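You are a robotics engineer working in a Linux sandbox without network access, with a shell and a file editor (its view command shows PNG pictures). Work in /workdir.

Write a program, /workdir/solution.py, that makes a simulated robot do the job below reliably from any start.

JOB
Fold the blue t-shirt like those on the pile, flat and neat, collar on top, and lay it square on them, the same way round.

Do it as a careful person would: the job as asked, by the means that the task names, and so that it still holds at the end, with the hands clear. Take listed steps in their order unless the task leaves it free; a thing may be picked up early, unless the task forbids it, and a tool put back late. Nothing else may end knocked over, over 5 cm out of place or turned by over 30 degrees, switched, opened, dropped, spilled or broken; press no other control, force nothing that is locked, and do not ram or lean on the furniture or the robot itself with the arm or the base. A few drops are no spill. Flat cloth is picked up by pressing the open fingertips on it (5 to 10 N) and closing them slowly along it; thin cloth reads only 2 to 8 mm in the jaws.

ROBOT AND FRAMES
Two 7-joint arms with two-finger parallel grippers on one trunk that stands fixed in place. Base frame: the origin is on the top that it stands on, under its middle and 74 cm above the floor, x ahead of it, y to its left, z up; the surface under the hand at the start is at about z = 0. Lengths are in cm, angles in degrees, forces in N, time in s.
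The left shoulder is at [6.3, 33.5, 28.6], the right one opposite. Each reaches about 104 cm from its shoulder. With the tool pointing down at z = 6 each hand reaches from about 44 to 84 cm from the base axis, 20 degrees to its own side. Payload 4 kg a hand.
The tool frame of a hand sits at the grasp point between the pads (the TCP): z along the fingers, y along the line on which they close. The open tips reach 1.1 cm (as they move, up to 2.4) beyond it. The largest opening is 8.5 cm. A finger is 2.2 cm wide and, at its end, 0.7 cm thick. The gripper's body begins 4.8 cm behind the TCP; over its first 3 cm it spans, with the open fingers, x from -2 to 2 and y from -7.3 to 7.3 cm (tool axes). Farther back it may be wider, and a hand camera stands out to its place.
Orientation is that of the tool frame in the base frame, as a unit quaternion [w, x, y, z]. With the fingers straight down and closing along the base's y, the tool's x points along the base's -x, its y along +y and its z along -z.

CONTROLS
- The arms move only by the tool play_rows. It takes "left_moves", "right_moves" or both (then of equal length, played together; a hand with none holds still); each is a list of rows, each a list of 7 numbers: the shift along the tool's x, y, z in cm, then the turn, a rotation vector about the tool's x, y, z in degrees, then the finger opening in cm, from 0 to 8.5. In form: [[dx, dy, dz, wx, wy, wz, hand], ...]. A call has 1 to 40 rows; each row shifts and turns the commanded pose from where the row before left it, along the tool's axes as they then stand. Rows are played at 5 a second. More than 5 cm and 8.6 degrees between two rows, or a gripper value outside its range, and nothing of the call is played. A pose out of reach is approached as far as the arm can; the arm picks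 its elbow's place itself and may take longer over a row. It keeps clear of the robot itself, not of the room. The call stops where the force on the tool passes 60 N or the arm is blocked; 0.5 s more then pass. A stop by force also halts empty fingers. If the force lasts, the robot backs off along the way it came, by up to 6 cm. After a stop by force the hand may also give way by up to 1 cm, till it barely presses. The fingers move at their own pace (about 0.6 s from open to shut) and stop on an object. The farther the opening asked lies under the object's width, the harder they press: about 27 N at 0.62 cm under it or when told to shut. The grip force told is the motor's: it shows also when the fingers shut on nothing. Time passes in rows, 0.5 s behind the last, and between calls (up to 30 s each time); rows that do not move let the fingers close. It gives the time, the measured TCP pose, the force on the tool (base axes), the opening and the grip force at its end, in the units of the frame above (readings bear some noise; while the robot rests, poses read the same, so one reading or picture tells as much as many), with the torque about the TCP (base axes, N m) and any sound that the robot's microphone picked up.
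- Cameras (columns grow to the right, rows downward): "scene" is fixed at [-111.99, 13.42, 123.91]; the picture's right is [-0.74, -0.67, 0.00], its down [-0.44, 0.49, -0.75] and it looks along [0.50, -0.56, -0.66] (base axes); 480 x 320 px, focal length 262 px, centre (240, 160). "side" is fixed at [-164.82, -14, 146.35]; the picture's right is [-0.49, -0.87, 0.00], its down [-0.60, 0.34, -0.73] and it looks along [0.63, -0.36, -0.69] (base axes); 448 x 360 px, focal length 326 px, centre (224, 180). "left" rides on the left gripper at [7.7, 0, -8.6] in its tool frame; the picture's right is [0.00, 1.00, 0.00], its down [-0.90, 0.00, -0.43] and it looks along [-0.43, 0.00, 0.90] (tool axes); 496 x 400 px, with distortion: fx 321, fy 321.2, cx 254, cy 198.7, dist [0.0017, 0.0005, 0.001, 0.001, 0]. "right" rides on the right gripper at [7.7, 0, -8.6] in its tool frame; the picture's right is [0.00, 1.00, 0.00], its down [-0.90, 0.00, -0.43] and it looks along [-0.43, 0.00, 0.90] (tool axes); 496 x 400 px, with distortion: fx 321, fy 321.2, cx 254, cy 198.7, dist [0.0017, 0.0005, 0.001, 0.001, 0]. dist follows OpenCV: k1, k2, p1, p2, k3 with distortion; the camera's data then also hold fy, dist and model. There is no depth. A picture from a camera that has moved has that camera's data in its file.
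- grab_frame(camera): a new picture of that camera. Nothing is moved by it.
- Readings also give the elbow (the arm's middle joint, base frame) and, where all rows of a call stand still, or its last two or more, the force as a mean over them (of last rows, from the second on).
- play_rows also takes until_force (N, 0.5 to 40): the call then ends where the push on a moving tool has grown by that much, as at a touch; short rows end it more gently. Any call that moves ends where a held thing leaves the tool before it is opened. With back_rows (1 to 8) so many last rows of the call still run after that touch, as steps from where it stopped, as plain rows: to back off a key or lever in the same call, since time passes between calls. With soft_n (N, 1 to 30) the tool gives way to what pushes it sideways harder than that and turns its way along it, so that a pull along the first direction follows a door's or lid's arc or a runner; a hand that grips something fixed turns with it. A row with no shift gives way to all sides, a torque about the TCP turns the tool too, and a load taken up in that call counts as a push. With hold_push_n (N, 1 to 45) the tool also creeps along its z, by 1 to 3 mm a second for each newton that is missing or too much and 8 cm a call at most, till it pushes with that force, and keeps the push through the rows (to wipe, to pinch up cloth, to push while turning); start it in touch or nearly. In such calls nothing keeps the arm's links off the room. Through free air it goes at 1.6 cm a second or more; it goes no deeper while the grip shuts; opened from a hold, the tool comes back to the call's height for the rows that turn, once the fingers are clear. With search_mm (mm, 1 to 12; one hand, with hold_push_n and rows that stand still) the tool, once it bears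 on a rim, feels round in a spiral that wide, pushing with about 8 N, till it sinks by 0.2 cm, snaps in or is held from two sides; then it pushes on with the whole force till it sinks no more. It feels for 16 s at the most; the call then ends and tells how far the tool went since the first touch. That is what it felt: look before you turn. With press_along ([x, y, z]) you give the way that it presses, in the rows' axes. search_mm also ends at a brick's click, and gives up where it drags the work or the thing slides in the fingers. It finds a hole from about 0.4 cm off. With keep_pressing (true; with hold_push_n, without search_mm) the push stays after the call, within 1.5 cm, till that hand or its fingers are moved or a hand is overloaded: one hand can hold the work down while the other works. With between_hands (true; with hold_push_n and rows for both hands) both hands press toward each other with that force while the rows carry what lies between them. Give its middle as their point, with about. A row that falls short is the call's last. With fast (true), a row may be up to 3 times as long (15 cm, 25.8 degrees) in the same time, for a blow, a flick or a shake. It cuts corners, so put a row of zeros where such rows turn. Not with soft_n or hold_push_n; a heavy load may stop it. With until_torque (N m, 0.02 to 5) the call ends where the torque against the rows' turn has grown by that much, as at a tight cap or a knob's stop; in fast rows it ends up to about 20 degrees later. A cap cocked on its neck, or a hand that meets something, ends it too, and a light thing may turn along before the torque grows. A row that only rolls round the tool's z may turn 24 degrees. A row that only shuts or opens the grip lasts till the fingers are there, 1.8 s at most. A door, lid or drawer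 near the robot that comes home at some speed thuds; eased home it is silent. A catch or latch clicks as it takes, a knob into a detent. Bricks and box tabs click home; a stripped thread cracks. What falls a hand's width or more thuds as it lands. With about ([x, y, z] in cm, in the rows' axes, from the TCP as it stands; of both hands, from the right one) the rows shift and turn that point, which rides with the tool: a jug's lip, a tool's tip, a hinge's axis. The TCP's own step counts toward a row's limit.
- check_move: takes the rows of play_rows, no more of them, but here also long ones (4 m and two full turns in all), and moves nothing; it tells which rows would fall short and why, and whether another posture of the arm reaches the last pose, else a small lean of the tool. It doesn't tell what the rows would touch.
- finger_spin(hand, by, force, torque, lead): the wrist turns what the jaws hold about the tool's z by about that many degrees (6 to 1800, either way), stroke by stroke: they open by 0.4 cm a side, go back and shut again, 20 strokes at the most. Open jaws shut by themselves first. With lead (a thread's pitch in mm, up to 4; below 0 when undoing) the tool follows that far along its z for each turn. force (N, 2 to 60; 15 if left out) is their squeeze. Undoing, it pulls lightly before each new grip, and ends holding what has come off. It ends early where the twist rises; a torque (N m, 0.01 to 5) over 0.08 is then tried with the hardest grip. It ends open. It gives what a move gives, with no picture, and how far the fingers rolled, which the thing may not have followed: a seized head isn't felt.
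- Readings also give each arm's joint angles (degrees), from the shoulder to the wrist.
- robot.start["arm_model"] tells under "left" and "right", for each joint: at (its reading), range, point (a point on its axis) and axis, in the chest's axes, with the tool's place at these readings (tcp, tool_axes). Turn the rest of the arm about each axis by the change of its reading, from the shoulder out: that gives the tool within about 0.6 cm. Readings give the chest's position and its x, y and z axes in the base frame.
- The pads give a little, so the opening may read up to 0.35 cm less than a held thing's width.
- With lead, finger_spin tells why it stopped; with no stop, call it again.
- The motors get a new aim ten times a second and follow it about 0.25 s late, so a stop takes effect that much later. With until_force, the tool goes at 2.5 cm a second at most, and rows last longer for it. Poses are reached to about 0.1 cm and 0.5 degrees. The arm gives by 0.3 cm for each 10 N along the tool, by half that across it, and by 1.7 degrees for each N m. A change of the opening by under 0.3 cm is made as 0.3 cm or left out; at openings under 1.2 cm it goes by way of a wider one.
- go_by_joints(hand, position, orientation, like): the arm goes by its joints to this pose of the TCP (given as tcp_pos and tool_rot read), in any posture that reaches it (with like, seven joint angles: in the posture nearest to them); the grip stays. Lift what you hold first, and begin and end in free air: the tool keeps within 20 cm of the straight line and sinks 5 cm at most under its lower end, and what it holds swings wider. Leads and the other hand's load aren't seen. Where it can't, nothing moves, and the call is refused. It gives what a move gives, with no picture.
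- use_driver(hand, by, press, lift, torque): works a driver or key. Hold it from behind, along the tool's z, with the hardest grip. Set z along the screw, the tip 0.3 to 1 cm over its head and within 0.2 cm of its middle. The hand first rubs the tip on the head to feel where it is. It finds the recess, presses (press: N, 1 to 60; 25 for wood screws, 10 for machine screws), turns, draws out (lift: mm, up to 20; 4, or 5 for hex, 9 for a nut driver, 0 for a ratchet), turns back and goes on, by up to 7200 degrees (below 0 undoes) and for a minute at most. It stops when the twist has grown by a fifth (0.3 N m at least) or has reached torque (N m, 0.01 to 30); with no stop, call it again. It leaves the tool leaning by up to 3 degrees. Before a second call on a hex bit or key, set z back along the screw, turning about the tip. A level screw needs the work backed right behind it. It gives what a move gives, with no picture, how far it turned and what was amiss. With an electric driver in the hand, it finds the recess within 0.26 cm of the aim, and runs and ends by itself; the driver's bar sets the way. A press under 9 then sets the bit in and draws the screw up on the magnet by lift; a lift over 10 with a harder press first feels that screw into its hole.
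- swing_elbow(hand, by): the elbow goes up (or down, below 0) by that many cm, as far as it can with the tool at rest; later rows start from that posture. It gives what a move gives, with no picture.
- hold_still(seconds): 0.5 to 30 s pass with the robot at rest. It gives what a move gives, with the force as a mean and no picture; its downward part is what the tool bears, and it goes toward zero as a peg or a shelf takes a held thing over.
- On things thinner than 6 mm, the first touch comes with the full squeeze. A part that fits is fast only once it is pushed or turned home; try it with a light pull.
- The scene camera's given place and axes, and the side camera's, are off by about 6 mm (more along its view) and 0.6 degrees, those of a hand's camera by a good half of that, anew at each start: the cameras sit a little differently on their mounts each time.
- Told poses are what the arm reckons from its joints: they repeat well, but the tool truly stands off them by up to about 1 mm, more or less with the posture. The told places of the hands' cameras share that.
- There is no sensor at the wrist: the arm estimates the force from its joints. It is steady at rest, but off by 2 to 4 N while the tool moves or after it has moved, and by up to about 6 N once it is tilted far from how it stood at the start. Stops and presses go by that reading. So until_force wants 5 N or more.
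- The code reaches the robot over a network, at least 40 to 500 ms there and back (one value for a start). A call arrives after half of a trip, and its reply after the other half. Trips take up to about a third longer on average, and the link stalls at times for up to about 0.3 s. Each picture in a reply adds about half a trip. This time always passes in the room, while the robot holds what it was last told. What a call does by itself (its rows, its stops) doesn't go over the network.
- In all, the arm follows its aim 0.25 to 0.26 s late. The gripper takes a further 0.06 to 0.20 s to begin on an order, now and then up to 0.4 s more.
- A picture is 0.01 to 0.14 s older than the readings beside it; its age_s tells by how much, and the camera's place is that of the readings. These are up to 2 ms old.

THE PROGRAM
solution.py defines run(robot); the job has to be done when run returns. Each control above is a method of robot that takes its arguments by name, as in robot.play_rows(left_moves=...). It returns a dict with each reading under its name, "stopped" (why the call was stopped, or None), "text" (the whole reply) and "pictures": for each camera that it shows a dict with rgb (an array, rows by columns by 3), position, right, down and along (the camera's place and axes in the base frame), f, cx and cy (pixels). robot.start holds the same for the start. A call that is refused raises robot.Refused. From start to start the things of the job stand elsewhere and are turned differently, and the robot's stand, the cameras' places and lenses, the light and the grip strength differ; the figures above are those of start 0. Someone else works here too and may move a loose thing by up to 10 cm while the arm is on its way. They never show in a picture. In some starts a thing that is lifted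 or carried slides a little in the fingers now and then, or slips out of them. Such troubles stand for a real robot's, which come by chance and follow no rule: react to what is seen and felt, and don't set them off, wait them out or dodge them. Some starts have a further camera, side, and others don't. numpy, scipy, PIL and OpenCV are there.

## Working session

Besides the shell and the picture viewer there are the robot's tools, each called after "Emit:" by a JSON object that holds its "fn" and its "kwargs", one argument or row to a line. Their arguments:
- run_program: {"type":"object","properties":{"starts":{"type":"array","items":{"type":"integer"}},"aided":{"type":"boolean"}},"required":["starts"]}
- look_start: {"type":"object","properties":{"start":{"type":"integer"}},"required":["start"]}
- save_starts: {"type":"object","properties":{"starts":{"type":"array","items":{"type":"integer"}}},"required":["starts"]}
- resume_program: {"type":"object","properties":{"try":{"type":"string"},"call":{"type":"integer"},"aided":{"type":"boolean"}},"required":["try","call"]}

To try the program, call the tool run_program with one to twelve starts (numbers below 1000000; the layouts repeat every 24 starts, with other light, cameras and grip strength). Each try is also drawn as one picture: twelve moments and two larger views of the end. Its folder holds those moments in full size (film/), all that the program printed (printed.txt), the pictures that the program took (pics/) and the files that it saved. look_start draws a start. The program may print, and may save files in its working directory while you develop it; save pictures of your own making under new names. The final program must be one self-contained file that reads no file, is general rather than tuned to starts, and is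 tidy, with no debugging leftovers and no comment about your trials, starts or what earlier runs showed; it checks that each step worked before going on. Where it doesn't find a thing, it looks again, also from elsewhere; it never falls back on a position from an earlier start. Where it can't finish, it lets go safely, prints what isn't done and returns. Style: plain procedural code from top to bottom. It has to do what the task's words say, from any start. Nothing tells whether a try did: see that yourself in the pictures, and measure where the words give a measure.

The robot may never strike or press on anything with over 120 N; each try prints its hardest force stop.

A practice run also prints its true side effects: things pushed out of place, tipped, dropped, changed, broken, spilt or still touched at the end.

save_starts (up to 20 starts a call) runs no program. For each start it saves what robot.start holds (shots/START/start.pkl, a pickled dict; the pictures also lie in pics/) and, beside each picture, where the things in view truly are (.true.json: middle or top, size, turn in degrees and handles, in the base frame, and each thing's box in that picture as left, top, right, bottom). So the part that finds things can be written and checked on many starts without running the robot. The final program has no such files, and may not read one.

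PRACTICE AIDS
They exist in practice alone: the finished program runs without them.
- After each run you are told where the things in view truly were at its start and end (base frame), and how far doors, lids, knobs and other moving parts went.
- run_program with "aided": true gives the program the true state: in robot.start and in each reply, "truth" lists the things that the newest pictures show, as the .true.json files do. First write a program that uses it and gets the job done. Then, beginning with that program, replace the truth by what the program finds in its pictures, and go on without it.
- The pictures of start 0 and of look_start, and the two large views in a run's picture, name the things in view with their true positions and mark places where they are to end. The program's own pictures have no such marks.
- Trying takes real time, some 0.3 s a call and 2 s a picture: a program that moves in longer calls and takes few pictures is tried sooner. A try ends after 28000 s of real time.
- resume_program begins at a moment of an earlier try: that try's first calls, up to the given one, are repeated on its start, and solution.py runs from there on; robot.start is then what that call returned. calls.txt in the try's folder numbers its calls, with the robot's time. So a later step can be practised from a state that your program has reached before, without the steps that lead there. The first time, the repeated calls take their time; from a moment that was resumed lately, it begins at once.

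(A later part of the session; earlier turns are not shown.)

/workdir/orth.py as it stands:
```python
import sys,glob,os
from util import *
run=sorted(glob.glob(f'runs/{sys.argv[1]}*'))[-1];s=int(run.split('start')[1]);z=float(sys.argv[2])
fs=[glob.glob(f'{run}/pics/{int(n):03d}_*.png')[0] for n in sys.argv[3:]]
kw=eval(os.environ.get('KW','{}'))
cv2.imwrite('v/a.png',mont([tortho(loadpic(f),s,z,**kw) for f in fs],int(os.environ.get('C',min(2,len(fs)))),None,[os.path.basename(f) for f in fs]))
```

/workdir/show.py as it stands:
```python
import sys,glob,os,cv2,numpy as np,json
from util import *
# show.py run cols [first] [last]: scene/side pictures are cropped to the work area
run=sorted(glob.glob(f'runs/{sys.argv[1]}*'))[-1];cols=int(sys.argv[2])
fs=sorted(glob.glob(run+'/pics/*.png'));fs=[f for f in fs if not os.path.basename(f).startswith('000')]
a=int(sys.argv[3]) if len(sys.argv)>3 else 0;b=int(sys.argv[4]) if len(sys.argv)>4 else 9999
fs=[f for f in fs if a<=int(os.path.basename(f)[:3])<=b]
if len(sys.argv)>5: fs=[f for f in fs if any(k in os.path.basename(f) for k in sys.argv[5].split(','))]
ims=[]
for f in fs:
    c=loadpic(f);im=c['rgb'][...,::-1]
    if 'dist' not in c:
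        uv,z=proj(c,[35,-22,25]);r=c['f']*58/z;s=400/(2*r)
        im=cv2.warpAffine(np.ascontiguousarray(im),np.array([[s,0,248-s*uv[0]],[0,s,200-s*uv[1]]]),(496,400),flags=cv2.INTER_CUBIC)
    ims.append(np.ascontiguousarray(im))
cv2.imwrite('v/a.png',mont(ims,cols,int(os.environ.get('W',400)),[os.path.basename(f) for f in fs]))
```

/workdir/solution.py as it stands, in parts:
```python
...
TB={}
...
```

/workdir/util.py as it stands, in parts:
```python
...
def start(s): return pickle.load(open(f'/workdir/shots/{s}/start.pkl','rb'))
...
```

Emit:
{"fn": "resume_program", "kwargs": {
  "try": "006_start24",
  "call": 32,
  "aided": true
}}

```text
start 24: the program ran to its end; ended at 79 s after 21 calls; force stops 0; side effects: none; picture: runs/007_start24/film.png
truly, at the start (base frame, cm): blue t-shirt middle [32.8, -20.2, 3.3], its own corners (two of the hem, then the upper outer ends) [[40.0, -40.8, 0.2], [12.1, -16.6, 0.2], [34.7, -7.3, 0.1], [42.3, -17.0, 0.1]], the middle of its top edge [35.7, -17.9, 7.3], 25% lying open; folded blue t-shirt middle [53.4, -58.2, 2.9], turned -44.0 degrees; folded blue t-shirt middle [54.3, -56.6, 0.9], turned -46.0 degrees
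truly, at the end (base frame, cm): blue t-shirt middle [36.7, -16.2, 1.1], its own corners (two of the hem, then the upper outer ends) [[50.3, -33.3, 1.3], [18.9, -1.5, 2.2], [30.5, 10.4, 1.6], [62.8, -26.4, 0.7]], the middle of its top edge [50.1, -2.6, 0.2], 50% lying open
], [64.5, 32.7, 2.2], [64.7, 16.1, 1.6], [15.8, 19.3, 0.7]] neck [41.6, 11.4, 0.2] open 0.5 top 4.8
[17s t=None] grab right stop=None
   own [[19.8, 33.0, 1.3], [64.5, 32.7, 2.2], [64.7, 16.1, 1.6], [15.8, 19.3, 0.7]] neck [41.6, 11.4, 0.2] open 0.5 top 4.8
[19s t=62.1] release stop=None l:[74.9, 23.7, 45.0] F[0.0, 0.3, -0.1] o2.48 g0.0 r:[45.0, 35.8, 31.2] F[0.1, 0.3, -0.6] o2.48 g0.0
[25s t=67.5] go stop=stopped in row 2 (left hand): the arm was blocked (upper arm on something outside); the commanded pose is now the measured one l:[73.7, 23.4, 43.9] F[-2.4, -1.1, 2.6] o4.0 g0.1 r:[44.7, 35.9, 30.7] F[0.9, 0.7, -0.3] o4.0 g0.0
   J [101.8, -18.0, 34.7, 94.7, 3.2, 92.9, 175.5] [9.2, 45.29, 68.71] [90.2, -16.9, 33.5, 121.0, 26.7, 64.4, -108.8] [6.69, -44.89, 68.9]
[26s t=None] grab scene stop=None
   own [[19.8, 33.0, 1.3], [64.5, 32.7, 2.2], [64.7, 16.1, 1.6], [15.8, 19.3, 0.7]] neck [41.6, 11.4, 0.2] open 0.5 top 4.8
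[27s t=68.9] press stop=None l:[73.7, 23.5, 43.6] F[-0.9, 0.4, 3.2] o4.0 g0.0 r:[44.5, 35.7, 30.0] F[0.5, 0.4, 0.1] o4.0 g0.1
[29s t=71.3] pinch stop=None l:[73.7, 23.6, 43.0] F[-0.7, -0.5, 2.4] o0.0 g24.5 r:[44.4, 35.6, 29.3] F[0.1, 0.0, 0.2] o0.0 g24.3
[30s t=72.3] go stop=stopped in row 2 (left hand): the arm was blocked; the commanded pose is now the measured one l:[73.4, 23.4, 42.4] F[0.3, -1.4, 1.7] o0.0 g24.1 r:[44.6, 35.6, 29.0] F[1.4, -0.7, -0.2] o0.0 g24.3
[31s t=73.5] release stop=None l:[73.4, 23.4, 42.4] F[0.4, -1.3, 1.7] o2.48 g0.0 r:[44.6, 35.6, 29.0] F[1.4, -0.7, -0.2] o2.48 g0.1
[32s t=74.4] go stop=stopped in row 1 (left hand): the arm was blocked (upper arm on something outside); the commanded pose is now the measured one l:[72.9, 23.2, 42.0] F[-1.0, 1.1, 1.6] o2.48 g0.0 r:[44.7, 35.7, 29.0] F[1.5, -0.3, 0.7] o2.48 g0.1
   J [104.7, -17.6, 37.4, 97.4, 4.9, 90.0, 175.6] [9.78, 44.81, 68.79] [88.5, -14.7, 34.0, 123.1, 26.1, 60.5, -110.0] [6.39, -43.39, 69.4]
[35s t=78.2] go stop=None l:[73.0, 23.2, 42.0] F[-1.0, 1.1, 1.5] o2.48 g0.0 r:[42.0, 28.3, 43.9] F[1.4, 0.4, -0.5] o2.48 g0.0
   J [104.8, -17.6, 37.3, 97.4, 4.9, 90.0, 175.6] [9.82, 44.7, 68.8] [114.4, -29.5, 50.9, 97.2, 30.5, 77.6, -17.4] [15.1, -51.11, 65.5]
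[36s t=None] grab right stop=None
   own [[19.8, 33.0, 1.3], [64.5, 32.7, 2.2], [64.7, 16.1, 1.6], [15.8, 19.3, 0.7]] neck [41.6, 11.4, 0.2] open 0.5 top 4.8
[36s t=None] grab scene stop=None
   own [[19.8, 33.0, 1.3], [64.5, 32.7, 2.2], [64.7, 16.1, 1.6], [15.8, 19.3, 0.7]] neck [41.6, 11.4, 0.2] open 0.5 top 4.8
```

```bash
cd /workdir; python3 show.py 007 5
```

```text
(no output)
```

View /workdir/v/a.png

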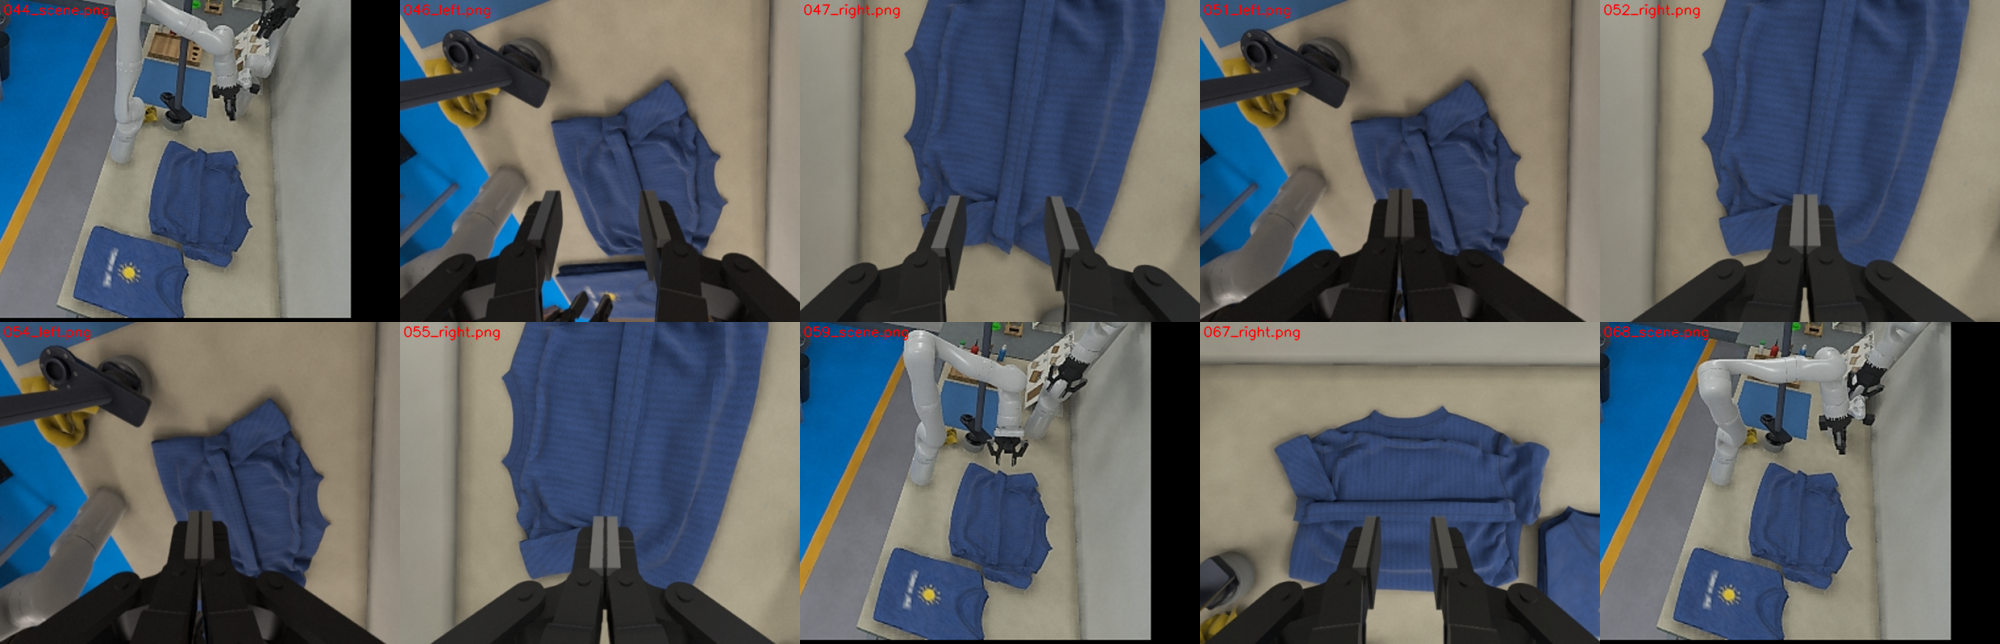

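```bash
cd /workdir; cat > lib0.py <<'E'
import time, pickle
import numpy as np, cv2
from scipy.spatial.transform import Rotation as Rot
S = {};TB={}
SH={'left':np.array([6.,33.,28.6]),'right':np.array([6.,-33.,28.6])}
HS=('left','right')
# pose = [x,y,z, tilt_x, tilt_y, yaw]  (tilt = horizontal direction in which the fingers lean, degrees)
def rot(q): return Rot.from_rotvec([q[4],-q[3],0],degrees=True)*Rot.from_euler('z',q[5],degrees=True)*Rot.from_euler('y',180,degrees=True)
def upd(r):
    for h in HS:
        if h+'_tcp_pos' in r:
            q=r[h+'_tool_rot'];R=Rot.from_quat([q[1],q[2],q[3],q[0]]);z=R.apply([0,0,1]);p=np.array(r[h+'_tcp_pos'],float)
            t=z[:2]/max(np.hypot(*z[:2]),1e-9)*np.degrees(np.arccos(np.clip(-z[2],-1,1)))
            x=(Rot.from_rotvec([t[1],-t[0],0],degrees=True).inv()*R).apply([-1,0,0]);yaw=np.degrees(np.arctan2(x[1],x[0]))
            W=p-31*z-SH[h];q7=r[h+'_joint angles'][6]
            est=np.degrees(np.arctan2(W[1],W[0]))+180+(q7 if h=='right' else -q7)
            S[h]=np.array([*p,*t,yaw+360*round((est-yaw)/360)])
    if 't' in r: S['last']=r
    return r
def init(robot):
    S['robot']=robot; upd(robot.start); S['t0']=time.time()
    S['open']={h:(0.0 if robot.start[h+'_opening']<2 else min(8.5,robot.start[h+'_opening'])) for h in HS}
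def table(ang,D,pile):
    n=np.array([np.cos(np.radians(ang)),np.sin(np.radians(ang)),0]);t=np.array([-n[1],n[0],0])
    TB.update(n=n,t=t,D=D,u0=np.array([*pile[:2],0])@t,ang=ang)
def T(u,w,z): return TB['t']*(u+TB['u0'])+TB['n']*(TB['D']-w)+[0,0,z]
def UW(p): p=np.array(p,float)[:3];return np.array([p@TB['t']-TB['u0'],TB['D']-p@TB['n'],p[2]]).round(1).tolist()
def log(tag,r=None,j=False):
    r=r or S['last']
    print(f"[{time.time()-S['t0']:.0f}s t={r.get('t')}] {tag}",r['stopped'] or '',*[f"{h[0]}:{UW(r[h+'_tcp_pos'])} Fz{r[h+'_ft_force'][2]} o{r[h+'_opening']}" for h in HS if h+'_tcp_pos' in r],*[f'{k}: {v}' for k,v in r.items() if 'reach' in k or 'sound' in k or 'short' in k],flush=True)
    if j: print('   J',*[f"{np.round(r[h+'_joint angles']).astype(int).tolist()} E{np.round(UW(r[h+'_elbow'])).astype(int).tolist()}" for h in HS])
def rows_for(h,poses,opens):
    p=S[h];out=[]
    for q,o in zip(poses,opens):
        R=rot(p);out.append([*map(float,R.inv().apply(q[:3]-p[:3])),*map(float,(R.inv()*rot(q)).as_rotvec(degrees=True)),float(o)]);p=q
    return out
def play(paths,opens=None,**kw):
    n=len(next(iter(paths.values())))
    for i in range(0,n,40):
        a={}
        for h,ps in paths.items():
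            o=(opens or {}).get(h,S['open'][h]); o=[o]*n if np.isscalar(o) else o
            a[h+'_moves']=rows_for(h,ps[i:i+40],o[i:i+40]); S['open'][h]=o[min(n,i+40)-1]
        r=upd(S['robot'].play_rows(**a,**kw))
        if r['stopped'] and 'until_force' not in kw: log('STOP',j=True);raise RuntimeError(r['stopped'])
    return r
def path(ways,step=4.5,turn=7.8):
    hs=list(ways);cur={h:S[h] for h in hs};out={h:[] for h in hs}
    for k in range(len(ways[hs[0]])):
        tg={h:np.array(ways[h][k],float) for h in hs}
        n=max(1,*[int(np.ceil(max(np.linalg.norm((tg[h]-cur[h])[:3])/step,(np.linalg.norm((tg[h]-cur[h])[3:5])*.5+np.linalg.norm((tg[h]-cur[h])[3:]))/turn))) for h in hs])
        for h in hs: out[h]+=[cur[h]+(tg[h]-cur[h])*i/n for i in range(1,n+1)]
        cur=tg
    return out
def go(step=4.5,opens=None,fast=False,**ways):
    r=play(path(ways,step*(3 if fast else 1),7.8*(3 if fast else 1)),opens,**({'fast':True} if fast else {}));log('go',j=True);return r
def grab(c):
    r=S['robot'].grab_frame(camera=c)
    for t in r.get('truth',[]):
        if t['name']=='blue t-shirt':
            s=f"   own {[UW(c) for c in t['own_corners']]} neck {UW(t['neck'])} open {t['lies_open']} top {t['top_z']}"
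            if s!=S.get('tr'): print(s);S['tr']=s
    return r['pictures'][c]
def segd(a,b):
    d=(b-a)[:,:2];t=np.clip(-(a[:,:2]*d).sum(1)/np.maximum((d*d).sum(1),1e-6),0,1)
    return np.linalg.norm(a[:,:2]+t[:,None]*d,axis=1)
def lean(h,p,pref=None):
    th,az=np.meshgrid(np.radians(np.arange(0,101,2.5)),np.radians(np.arange(0,360,5)));th=th.ravel();az=az.ravel()
    z=np.c_[np.sin(th)*np.cos(az),np.sin(th)*np.sin(az),-np.cos(th)]
    W=p-31*z;v=W-SH[h];d=np.linalg.norm(v,axis=1);e=v/d[:,None];dc=np.clip(d,11,73.4)
    a=(42.1**2-31.4**2+dc**2)/(2*dc);up=np.array([0,0,1.])-e*e[:,2:];up/=np.maximum(np.linalg.norm(up,axis=1),1e-6)[:,None]
    E=SH[h]+e*a[:,None]+up*np.sqrt(np.maximum(42.1**2-a*a,0))[:,None]
    f=(W-E)/np.linalg.norm(W-E,axis=1)[:,None];q6=np.degrees(np.arccos(np.clip((f*z).sum(1),-1,1)))
    m=lambda x:np.maximum(x,0)**2
    c=(np.degrees(th)/10)**2*.3+4*m(d-69)+4*m(27-d)+.3*m(q6-105)+m(12-np.hypot(v[:,0],v[:,1]))*.5
    for X,r in ((W,10),(E,10),(p-14*z,9)): c+=3*m(r-(TB['D']-X@TB['n']))
    P=np.tile(p,(len(z),1))
    c+=2*m(12-segd(E,W))+2*m(12-segd(W,P-8*z))
    i=c.argmin()
    return np.degrees(th[i])*np.array([np.cos(az[i]),np.sin(az[i])])
def tv(tu,tw): return (TB['t']*tu-TB['n']*tw)[:2]
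def P(h,u,w,z,yaw,tu=None,tw=None):
    p=T(u,w,z);return np.array([*p,*(lean(h,p) if tu is None else tv(tu,tw)),yaw+TB['ang']])
def both(ways,yl=None,yr=None,**k):
    f=lambda h,a,y:P(h,*a,y) if len(a)==3 else P(h,*a)
    return go(left=[f('left',a,yl) for a,b in ways],right=[f('right',b,yr) for a,b in ways],**k)
def one(h,ways,y=None,**k): return go(**{h:[P(h,*a,y) if len(a)==3 else P(h,*a) for a in ways]},**k)
def hold(s):
    r=upd(S['robot'].hold_still(seconds=s));log('hold')
def look(h,u,w,z,yaw,tilt=25):
    y=np.radians(yaw+TB['ang']);q=np.array([0,0,0,-tilt*np.cos(y),-tilt*np.sin(y),yaw+TB['ang']])
    q[:3]=T(u,w,z)-rot(q).apply([7.7,0,-8.6]);return q
def pinch2(hs,o0=4.0,force=7):
    r=upd(S['robot'].play_rows(**{h+'_moves':[[0,0,0,0,0,0,o0]]*3 for h in hs},hold_push_n=force));log('press')
    r=upd(S['robot'].play_rows(**{h+'_moves':[[0,0,0,0,0,0,o] for o in np.arange(o0-.9,1.2,-.9).tolist()+[0]] for h in hs},hold_push_n=force));log('pinch')
    for h in hs:S['open'][h]=0
def release(hs,o=2.5):
    play({h:[S[h]] for h in hs},{h:o for h in hs});log('release')
def arc(a,b,hk=0.8,n=6,z0=2.6,z1=4.0):
    a=np.array(a,float);b=np.array(b,float);r=np.linalg.norm(b-a)/2;out=[]
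    for t in np.linspace(0,np.pi,n+1)[1:]:
        p=a+(b-a)*(1-np.cos(t))/2;out.append((*p,z0+(z1-z0)*t/np.pi+hk*r*np.sin(t)))
    return out
E
cat lib0.py > solution.py; cat >> solution.py <<'E'
def run(robot):
    table(45,45,(53.4,-58.2));init(robot);print(S['left'],S['right'])
    both([((70,20,35,90),(30,45,30,90)),((40,20,25),(20,44,25)),((13.5,20,12),(19.3,42,12)),((13.5,20,3.6),(19.3,42,3.6))],180,0,opens={'left':4,'right':4})
    grab('left');grab('right')
    pinch2(['left','right'])
    grab('left');grab('right')
    both(list(zip(arc((13.5,20),(41.5,20)),arc((19.3,42),(36,42)))),180,0,step=3)
    grab('left');grab('right')
    release(['left','right'])
    both([((41.5,20,16),(36,42,16)),((67,20,16),(65,42,16)),((67,20,3.6),(65,42,3.6))],180,0,opens={'left':4,'right':4})
    grab('scene')
    pinch2(['left','right'])
    both(list(zip(arc((67,20),(44,20)),arc((65,42),(46,42)))),180,0,step=3)
    release(['left','right'])
    both([((44,20,16),(46,42,16)),((72,20,35),(40,42,30))],180,0)
    go(right=[P('right',40,35,35,90),look('right',42,25,55,180)]);grab('right');grab('scene')
E
```

```text
(no output)
```

Emit:
{"fn": "resume_program", "kwargs": {
  "try": "006_start24",
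  "call": 32,
  "aided": true
}}

```text
start 24: the program ran to its end; ended at 106 s after 21 calls; force stops 0; side effects: none; picture: runs/008_start24/film.png
truly, at the start (base frame, cm): blue t-shirt middle [32.8, -20.2, 3.3], its own corners (two of the hem, then the upper outer ends) [[40.0, -40.8, 0.2], [12.1, -16.6, 0.2], [34.7, -7.3, 0.1], [42.3, -17.0, 0.1]], the middle of its top edge [35.7, -17.9, 7.3], 25% lying open; folded blue t-shirt middle [53.4, -58.2, 2.9], turned -44.0 degrees; folded blue t-shirt middle [54.3, -56.6, 0.9], turned -46.0 degrees
truly, at the end (base frame, cm): blue t-shirt middle [36.9, -17.4, 1.7], its own corners (two of the hem, then the upper outer ends) [[44.6, -21.4, 0.6], [33.3, -12.4, 1.8], [44.4, -4.5, 2.8], [53.3, -29.2, 0.1]], the middle of its top edge [50.2, -2.6, 0.2], 34% lying open
[ 13.36        15.04        54.96         3.12452718 -17.25827803
   0.11598332] [ 26.52        -3.11        33.94        17.17084484  17.71215022
 224.88786337]
[13s t=61.0] go  l:[13.3, 20.4, 3.8] Fz2.7 o4.0 r:[19.2, 41.9, 3.7] Fz-0.1 o4.0
   J [45, 72, -9, 40, 13, 39, -98] E[58, 17, 42] [-18, 37, -10, 117, 13, 28, -137] E[29, 53, 62]
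   own [[19.8, 32.8, 1.4], [64.5, 32.7, 2.3], [64.7, 16.1, 1.6], [16.3, 19.3, 0.1]] neck [41.6, 11.4, 0.2] open 0.5 top 4.8
[26s t=62.5] press  l:[13.1, 20.3, 3.7] Fz5.3 o4.0 r:[19.2, 41.9, 2.9] Fz1.8 o4.0
[96s t=69.9] pinch  l:[12.4, 20.4, 2.7] Fz6.9 o0.0 r:[19.2, 41.9, 2.9] Fz7.0 o0.48
   own [[19.0, 32.4, 1.8], [64.1, 33.0, 2.6], [64.7, 16.1, 1.7], [14.6, 19.1, 0.1]] neck [41.6, 11.4, 0.2] open 0.5 top 5.0
[134s t=74.3] go  l:[41.5, 19.9, 3.8] Fz0.7 o0.0 r:[36.0, 42.1, 3.9] Fz4.6 o0.24
   J [41, 52, -12, 79, 12, 51, -101] E[65, 14, 55] [7, 29, -3, 139, 7, 13, -151] E[38, 48, 66]
   own [[32.1, 28.7, 0.6], [64.1, 33.0, 2.6], [64.7, 16.1, 1.7], [20.6, 28.0, 0.1]] neck [41.6, 11.4, 0.2] open 0.43 top 5.9
[150s t=75.8] release  l:[41.6, 19.9, 3.8] Fz0.5 o2.48 r:[36.0, 42.1, 3.8] Fz3.3 o2.52
[188s t=82.4] go  l:[67.0, 20.0, 3.6] Fz1.4 o4.0 r:[65.0, 42.0, 3.5] Fz0.3 o4.0
   J [43, 32, -8, 131, 14, 18, -109] E[76, 16, 64] [112, 38, 53, 141, -67, 35, -138] E[76, 53, 61]
   own [[32.2, 28.5, 0.6], [64.1, 33.0, 2.6], [64.7, 16.1, 1.3], [20.6, 28.0, 0.1]] neck [41.6, 11.4, 0.2] open 0.43 top 6.3
[200s t=83.8] press  l:[67.0, 20.0, 3.2] Fz1.1 o4.0 r:[65.0, 42.0, 3.0] Fz1.9 o4.0
[280s t=92.0] pinch  l:[66.9, 20.0, 2.8] Fz7.0 o0.52 r:[64.9, 42.0, 2.8] Fz7.2 o0.41
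[312s t=95.0] go  l:[44.1, 20.1, 3.6] Fz0.7 o0.48 r:[46.1, 41.9, 3.8] Fz1.2 o0.41
   J [42, 49, -10, 85, 11, 47, -101] E[66, 15, 56] [63, 36, 50, 141, -56, 35, -100] E[58, 40, 62]
[324s t=96.2] release  l:[44.1, 20.0, 3.6] Fz0.6 o2.48 r:[46.1, 41.9, 3.9] Fz0.2 o2.48
[339s t=99.5] go  l:[72.1, 19.9, 35.0] Fz-0.1 o2.48 r:[40.0, 42.0, 30.0] Fz-1.4 o2.48
   J [32, -7, -16, 105, -2, 82, -92] E[103, 18, 70] [129, 17, 132, 116, -13, 76, -128] E[64, 61, 69]
[344s t=105.4] go  l:[72.1, 19.9, 35.0] Fz-0.2 o2.48 r:[42.0, 28.3, 44.0] Fz-1.1 o2.48
   J [32, -7, -16, 105, -2, 82, -92] E[103, 18, 70] [146, 16, 144, 97, -26, 77, 44] E[63, 65, 69]
   own [[32.2, 28.6, 0.6], [46.6, 30.2, 1.8], [44.3, 16.8, 2.8], [20.6, 28.0, 0.1]] neck [41.6, 11.3, 0.2] open 0.34 top 6.5
```

```bash
cd /workdir; python3 show.py 008 5
```

```text
(no output)
```

View /workdir/v/a.png

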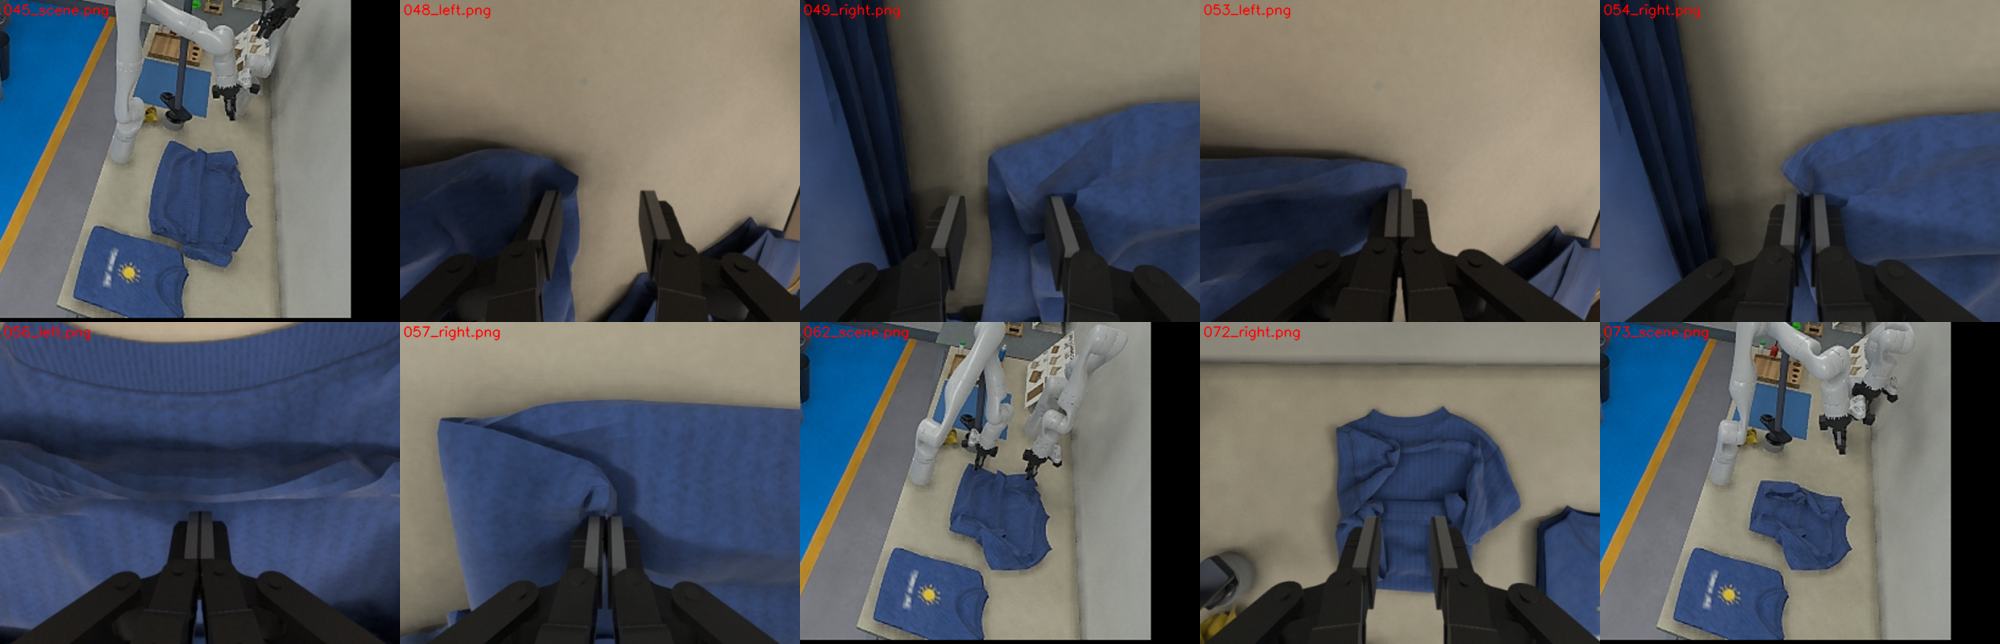

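```bash
cd /workdir; KW="dict(k=12,u0=0,u1=70,w0=0,w1=56)" python3 orth.py 008 1.5 72; cat runs/008*/calls.txt | tail -22 | tr '\n' ';'
```

```text
32 52.1 s grab_frame;33 61.0 s play_rows;34 61.1 s grab_frame;35 61.3 s grab_frame;36 62.5 s play_rows;37 69.9 s play_rows;38 70.0 s grab_frame;39 70.2 s grab_frame;40 74.3 s play_rows;41 74.4 s grab_frame;42 74.6 s grab_frame;43 75.8 s play_rows;44 82.4 s play_rows;45 82.5 s grab_frame;46 83.8 s play_rows;47 92.0 s play_rows;48 95.0 s play_rows;49 96.2 s play_rows;50 99.5 s play_rows;51 105.4 s play_rows;52 105.5 s grab_frame;53 105.6 s grab_frame;
```

View /workdir/v/a.png

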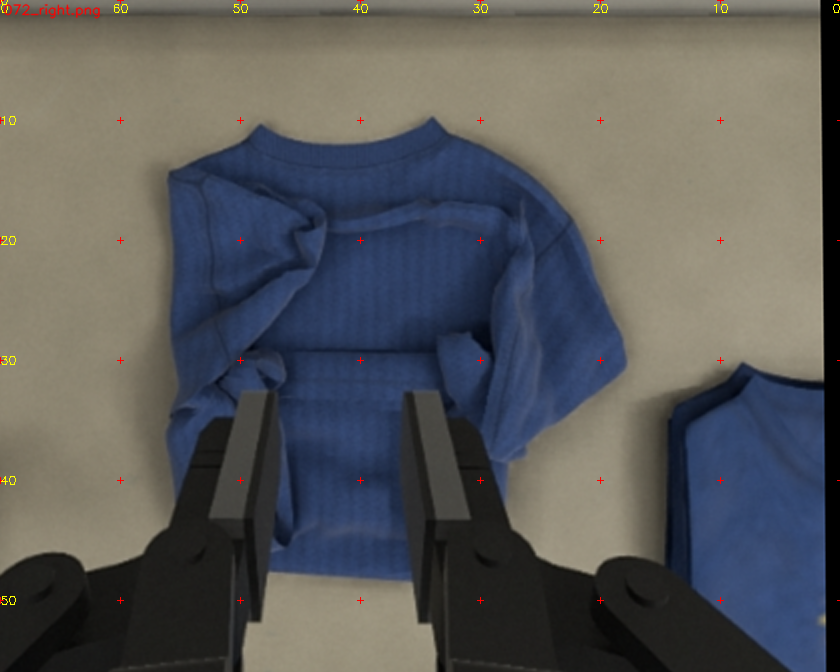

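```bash
cd /workdir; cat >> lib0.py <<'E'
def qpinch(hs,o0=4.0,dz=0.0,n=5):
    paths={};opens={}
    for h in hs:
        q=S[h].copy();th=np.radians(np.hypot(*q[3:5]));zt=2.35*np.cos(th)+1.0*np.sin(th)+dz
        ax=rot(q).apply([0,0,1]);ps=[]
        for z in [zt+.3,zt-.1,zt-.12]+list(np.linspace(zt-.1,zt+.05,n))+[zt+.07,zt+.09]:
            p=q.copy();p[2]=z;ps.append(p)
        paths[h]=ps;opens[h]=[o0]*3+list(np.linspace(o0,0,n+1)[1:])+[0,0]
    play(paths,opens);log('qpinch')
def byjoints(h,q,like=None):
    x=rot(q).as_quat();r=upd(S['robot'].go_by_joints(hand=h,position=list(map(float,q[:3])),orientation=[x[3],x[0],x[1],x[2]],**({'like':like} if like else {})));log('joints',j=True)
E
cat lib0.py > solution.py; cat >> solution.py <<'E'
def run(robot):
    table(45,45,(53.4,-58.2));init(robot)
    byjoints('right',P('right',25,28,25,180),[0,30,0,100,0,50,40])
    one('right',[(19.3,28,10),(19.3,28,3.8)],180,opens={'right':4})
    qpinch(['right'])
    one('right',arc((19.3,28),(37,26)),180,step=3)
    release(['right'])
    one('right',[(37,26,14),(41.6,47,14,270),(41.6,47,4,270)],180,opens={'right':4})
    grab('scene')
    qpinch(['right'],dz=.1);grab('right')
    one('right',[(41.6,46,10),(41.6,41,22),(41.6,32,34),(41.6,28,45)],270)
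    grab('scene');grab('left')
    one('right',[(20,30,48,180),(0,28,48,90)],270)
    grab('scene');grab('side')
    one('right',[(0,28,42),(0,33,35),(0,45,26),(0,58,16),(0,65,8.5)],90,step=3.5)
    grab('scene')
    release(['right'])
    one('right',[(0,65,20)],90)
    go(right=[look('right',0,45,50,180)]);grab('right');grab('scene')
E
```

```text
(no output)
```

Emit:
{"fn": "resume_program", "kwargs": {
  "try": "008_start24",
  "call": 53,
  "aided": true
}}

```text
start 24: the program ran to its end; ended at 152 s after 22 calls; force stops 0; side effects: none; picture: runs/009_start24/film.png
truly, at the start (base frame, cm): blue t-shirt middle [32.8, -20.2, 3.3], its own corners (two of the hem, then the upper outer ends) [[40.0, -40.8, 0.2], [12.1, -16.6, 0.2], [34.7, -7.3, 0.1], [42.3, -17.0, 0.1]], the middle of its top edge [35.7, -17.9, 7.3], 25% lying open; folded blue t-shirt middle [53.4, -58.2, 2.9], turned -44.0 degrees; folded blue t-shirt middle [54.3, -56.6, 0.9], turned -46.0 degrees
truly, at the end (base frame, cm): blue t-shirt middle [60.8, -49.5, 5.6], its own corners (two of the hem, then the upper outer ends) [[54.3, -50.3, 5.6], [67.5, -50.5, 8.2], [74.9, -46.3, 0.4], [58.0, -30.9, 1.8]], the middle of its top edge [65.7, -39.9, 0.4], 27% lying open; folded blue t-shirt middle [53.4, -58.2, 2.9], turned -44.0 degrees; folded blue t-shirt middle [54.3, -56.6, 0.9], turned -46.0 degrees
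35.0] Fz-0.2 o2.48 r:[36.9, 26.1, 3.6] Fz-0.1 o0.2
   J [32, -7, -16, 105, -2, 82, -92] E[103, 18, 70] [24, 37, -1, 114, 1, 29, 20] E[42, 40, 62]
[82s t=122.8] release  l:[72.1, 19.9, 35.0] Fz-0.1 o2.48 r:[36.9, 26.1, 3.6] Fz-0.2 o2.52
[100s t=127.0] go  l:[72.1, 19.9, 35.0] Fz-0.2 o2.48 r:[41.7, 47.0, 4.0] Fz0.0 o4.0
   J [32, -7, -16, 105, -2, 82, -92] E[103, 18, 70] [6, 30, -12, 140, 14, 24, 104] E[38, 48, 65]
   own [[32.2, 28.5, 0.5], [46.6, 30.2, 1.8], [44.3, 16.8, 2.8], [33.0, 25.5, 1.7]] neck [41.6, 11.3, 0.2] open 0.31 top 7.9
[128s t=131.0] qpinch  l:[72.1, 19.9, 35.0] Fz-0.3 o2.48 r:[41.6, 47.0, 2.8] Fz2.9 o0.2
   own [[32.2, 28.5, 0.5], [46.5, 30.3, 1.8], [44.3, 16.8, 2.8], [33.0, 25.5, 1.7]] neck [41.6, 11.3, 0.2] open 0.31 top 7.8
[158s t=134.3] go  l:[72.1, 19.9, 35.0] Fz0.0 o2.48 r:[41.4, 28.1, 44.9] Fz-1.9 o0.2
   J [32, -7, -16, 105, -2, 82, -92] E[103, 18, 70] [4, 11, -33, 70, 6, 101, 100] E[46, 59, 70]
   own [[33.7, 27.3, 13.9], [44.5, 26.9, 10.5], [46.0, 21.0, 0.1], [44.1, 33.3, 0.1]] neck [39.2, 18.8, 0.2] open 0.11 top 43.5
   own [[33.6, 27.5, 13.9], [44.3, 27.2, 10.5], [46.0, 21.0, 0.1], [44.1, 33.3, 0.1]] neck [39.2, 18.8, 0.2] open 0.11 top 43.5
[203s t=140.6] go  l:[72.1, 19.9, 35.0] Fz0.0 o2.48 r:[0.0, 28.0, 48.1] Fz-1.8 o0.2
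   J [32, -7, -16, 105, -2, 82, -92] E[103, 18, 70] [-11, 28, 5, 42, -8, 85, -32] E[34, 53, 66]
   own [[4.5, 32.3, 15.8], [-2.8, 25.8, 12.8], [-7.4, 21.7, 0.1], [7.5, 18.1, 3.9]] neck [4.9, 27.0, 0.4] open 0.11 top 46.8
   own [[4.4, 32.3, 15.8], [-2.8, 25.8, 12.8], [-7.4, 21.7, 0.1], [7.7, 18.8, 3.8]] neck [4.9, 27.0, 0.4] open 0.11 top 46.8
[246s t=145.3] go  l:[72.1, 19.9, 35.0] Fz-0.1 o2.48 r:[0.3, 65.1, 8.6] Fz0.6 o0.2
   J [32, -7, -16, 105, -2, 82, -92] E[103, 18, 70] [-42, 41, 7, 91, -6, 49, 6] E[24, 63, 60]
   own [[4.9, 42.3, 5.6], [-4.2, 33.4, 8.4], [-6.9, 24.8, 1.0], [15.9, 26.0, 1.9]] neck [4.3, 26.7, 0.5] open 0.27 top 11.0
[257s t=146.7] release  l:[72.1, 19.9, 35.0] Fz-0.1 o2.48 r:[0.3, 65.0, 8.6] Fz0.2 o2.52
[262s t=148.0] go  l:[72.1, 19.9, 35.0] Fz-0.1 o2.48 r:[-0.0, 65.0, 20.0] Fz0.0 o2.52
   J [32, -7, -16, 105, -2, 82, -92] E[103, 18, 70] [-41, 33, 8, 82, -5, 66, 5] E[29, 63, 64]
[264s t=151.4] go  l:[72.1, 19.9, 35.0] Fz0.0 o2.48 r:[-0.1, 48.4, 39.0] Fz-0.7 o2.52
   J [32, -7, -16, 105, -2, 82, -92] E[103, 18, 70] [-52, 30, -20, 58, -14, 89, 80] E[31, 67, 65]
   own [[4.9, 42.2, 5.6], [-4.5, 33.0, 8.2], [-6.8, 24.8, 0.4], [16.1, 25.8, 1.8]] neck [4.2, 26.8, 0.4] open 0.27 top 11.0
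```

```bash
cd /workdir; python3 show.py 009 5
```

```text
(no output)
```

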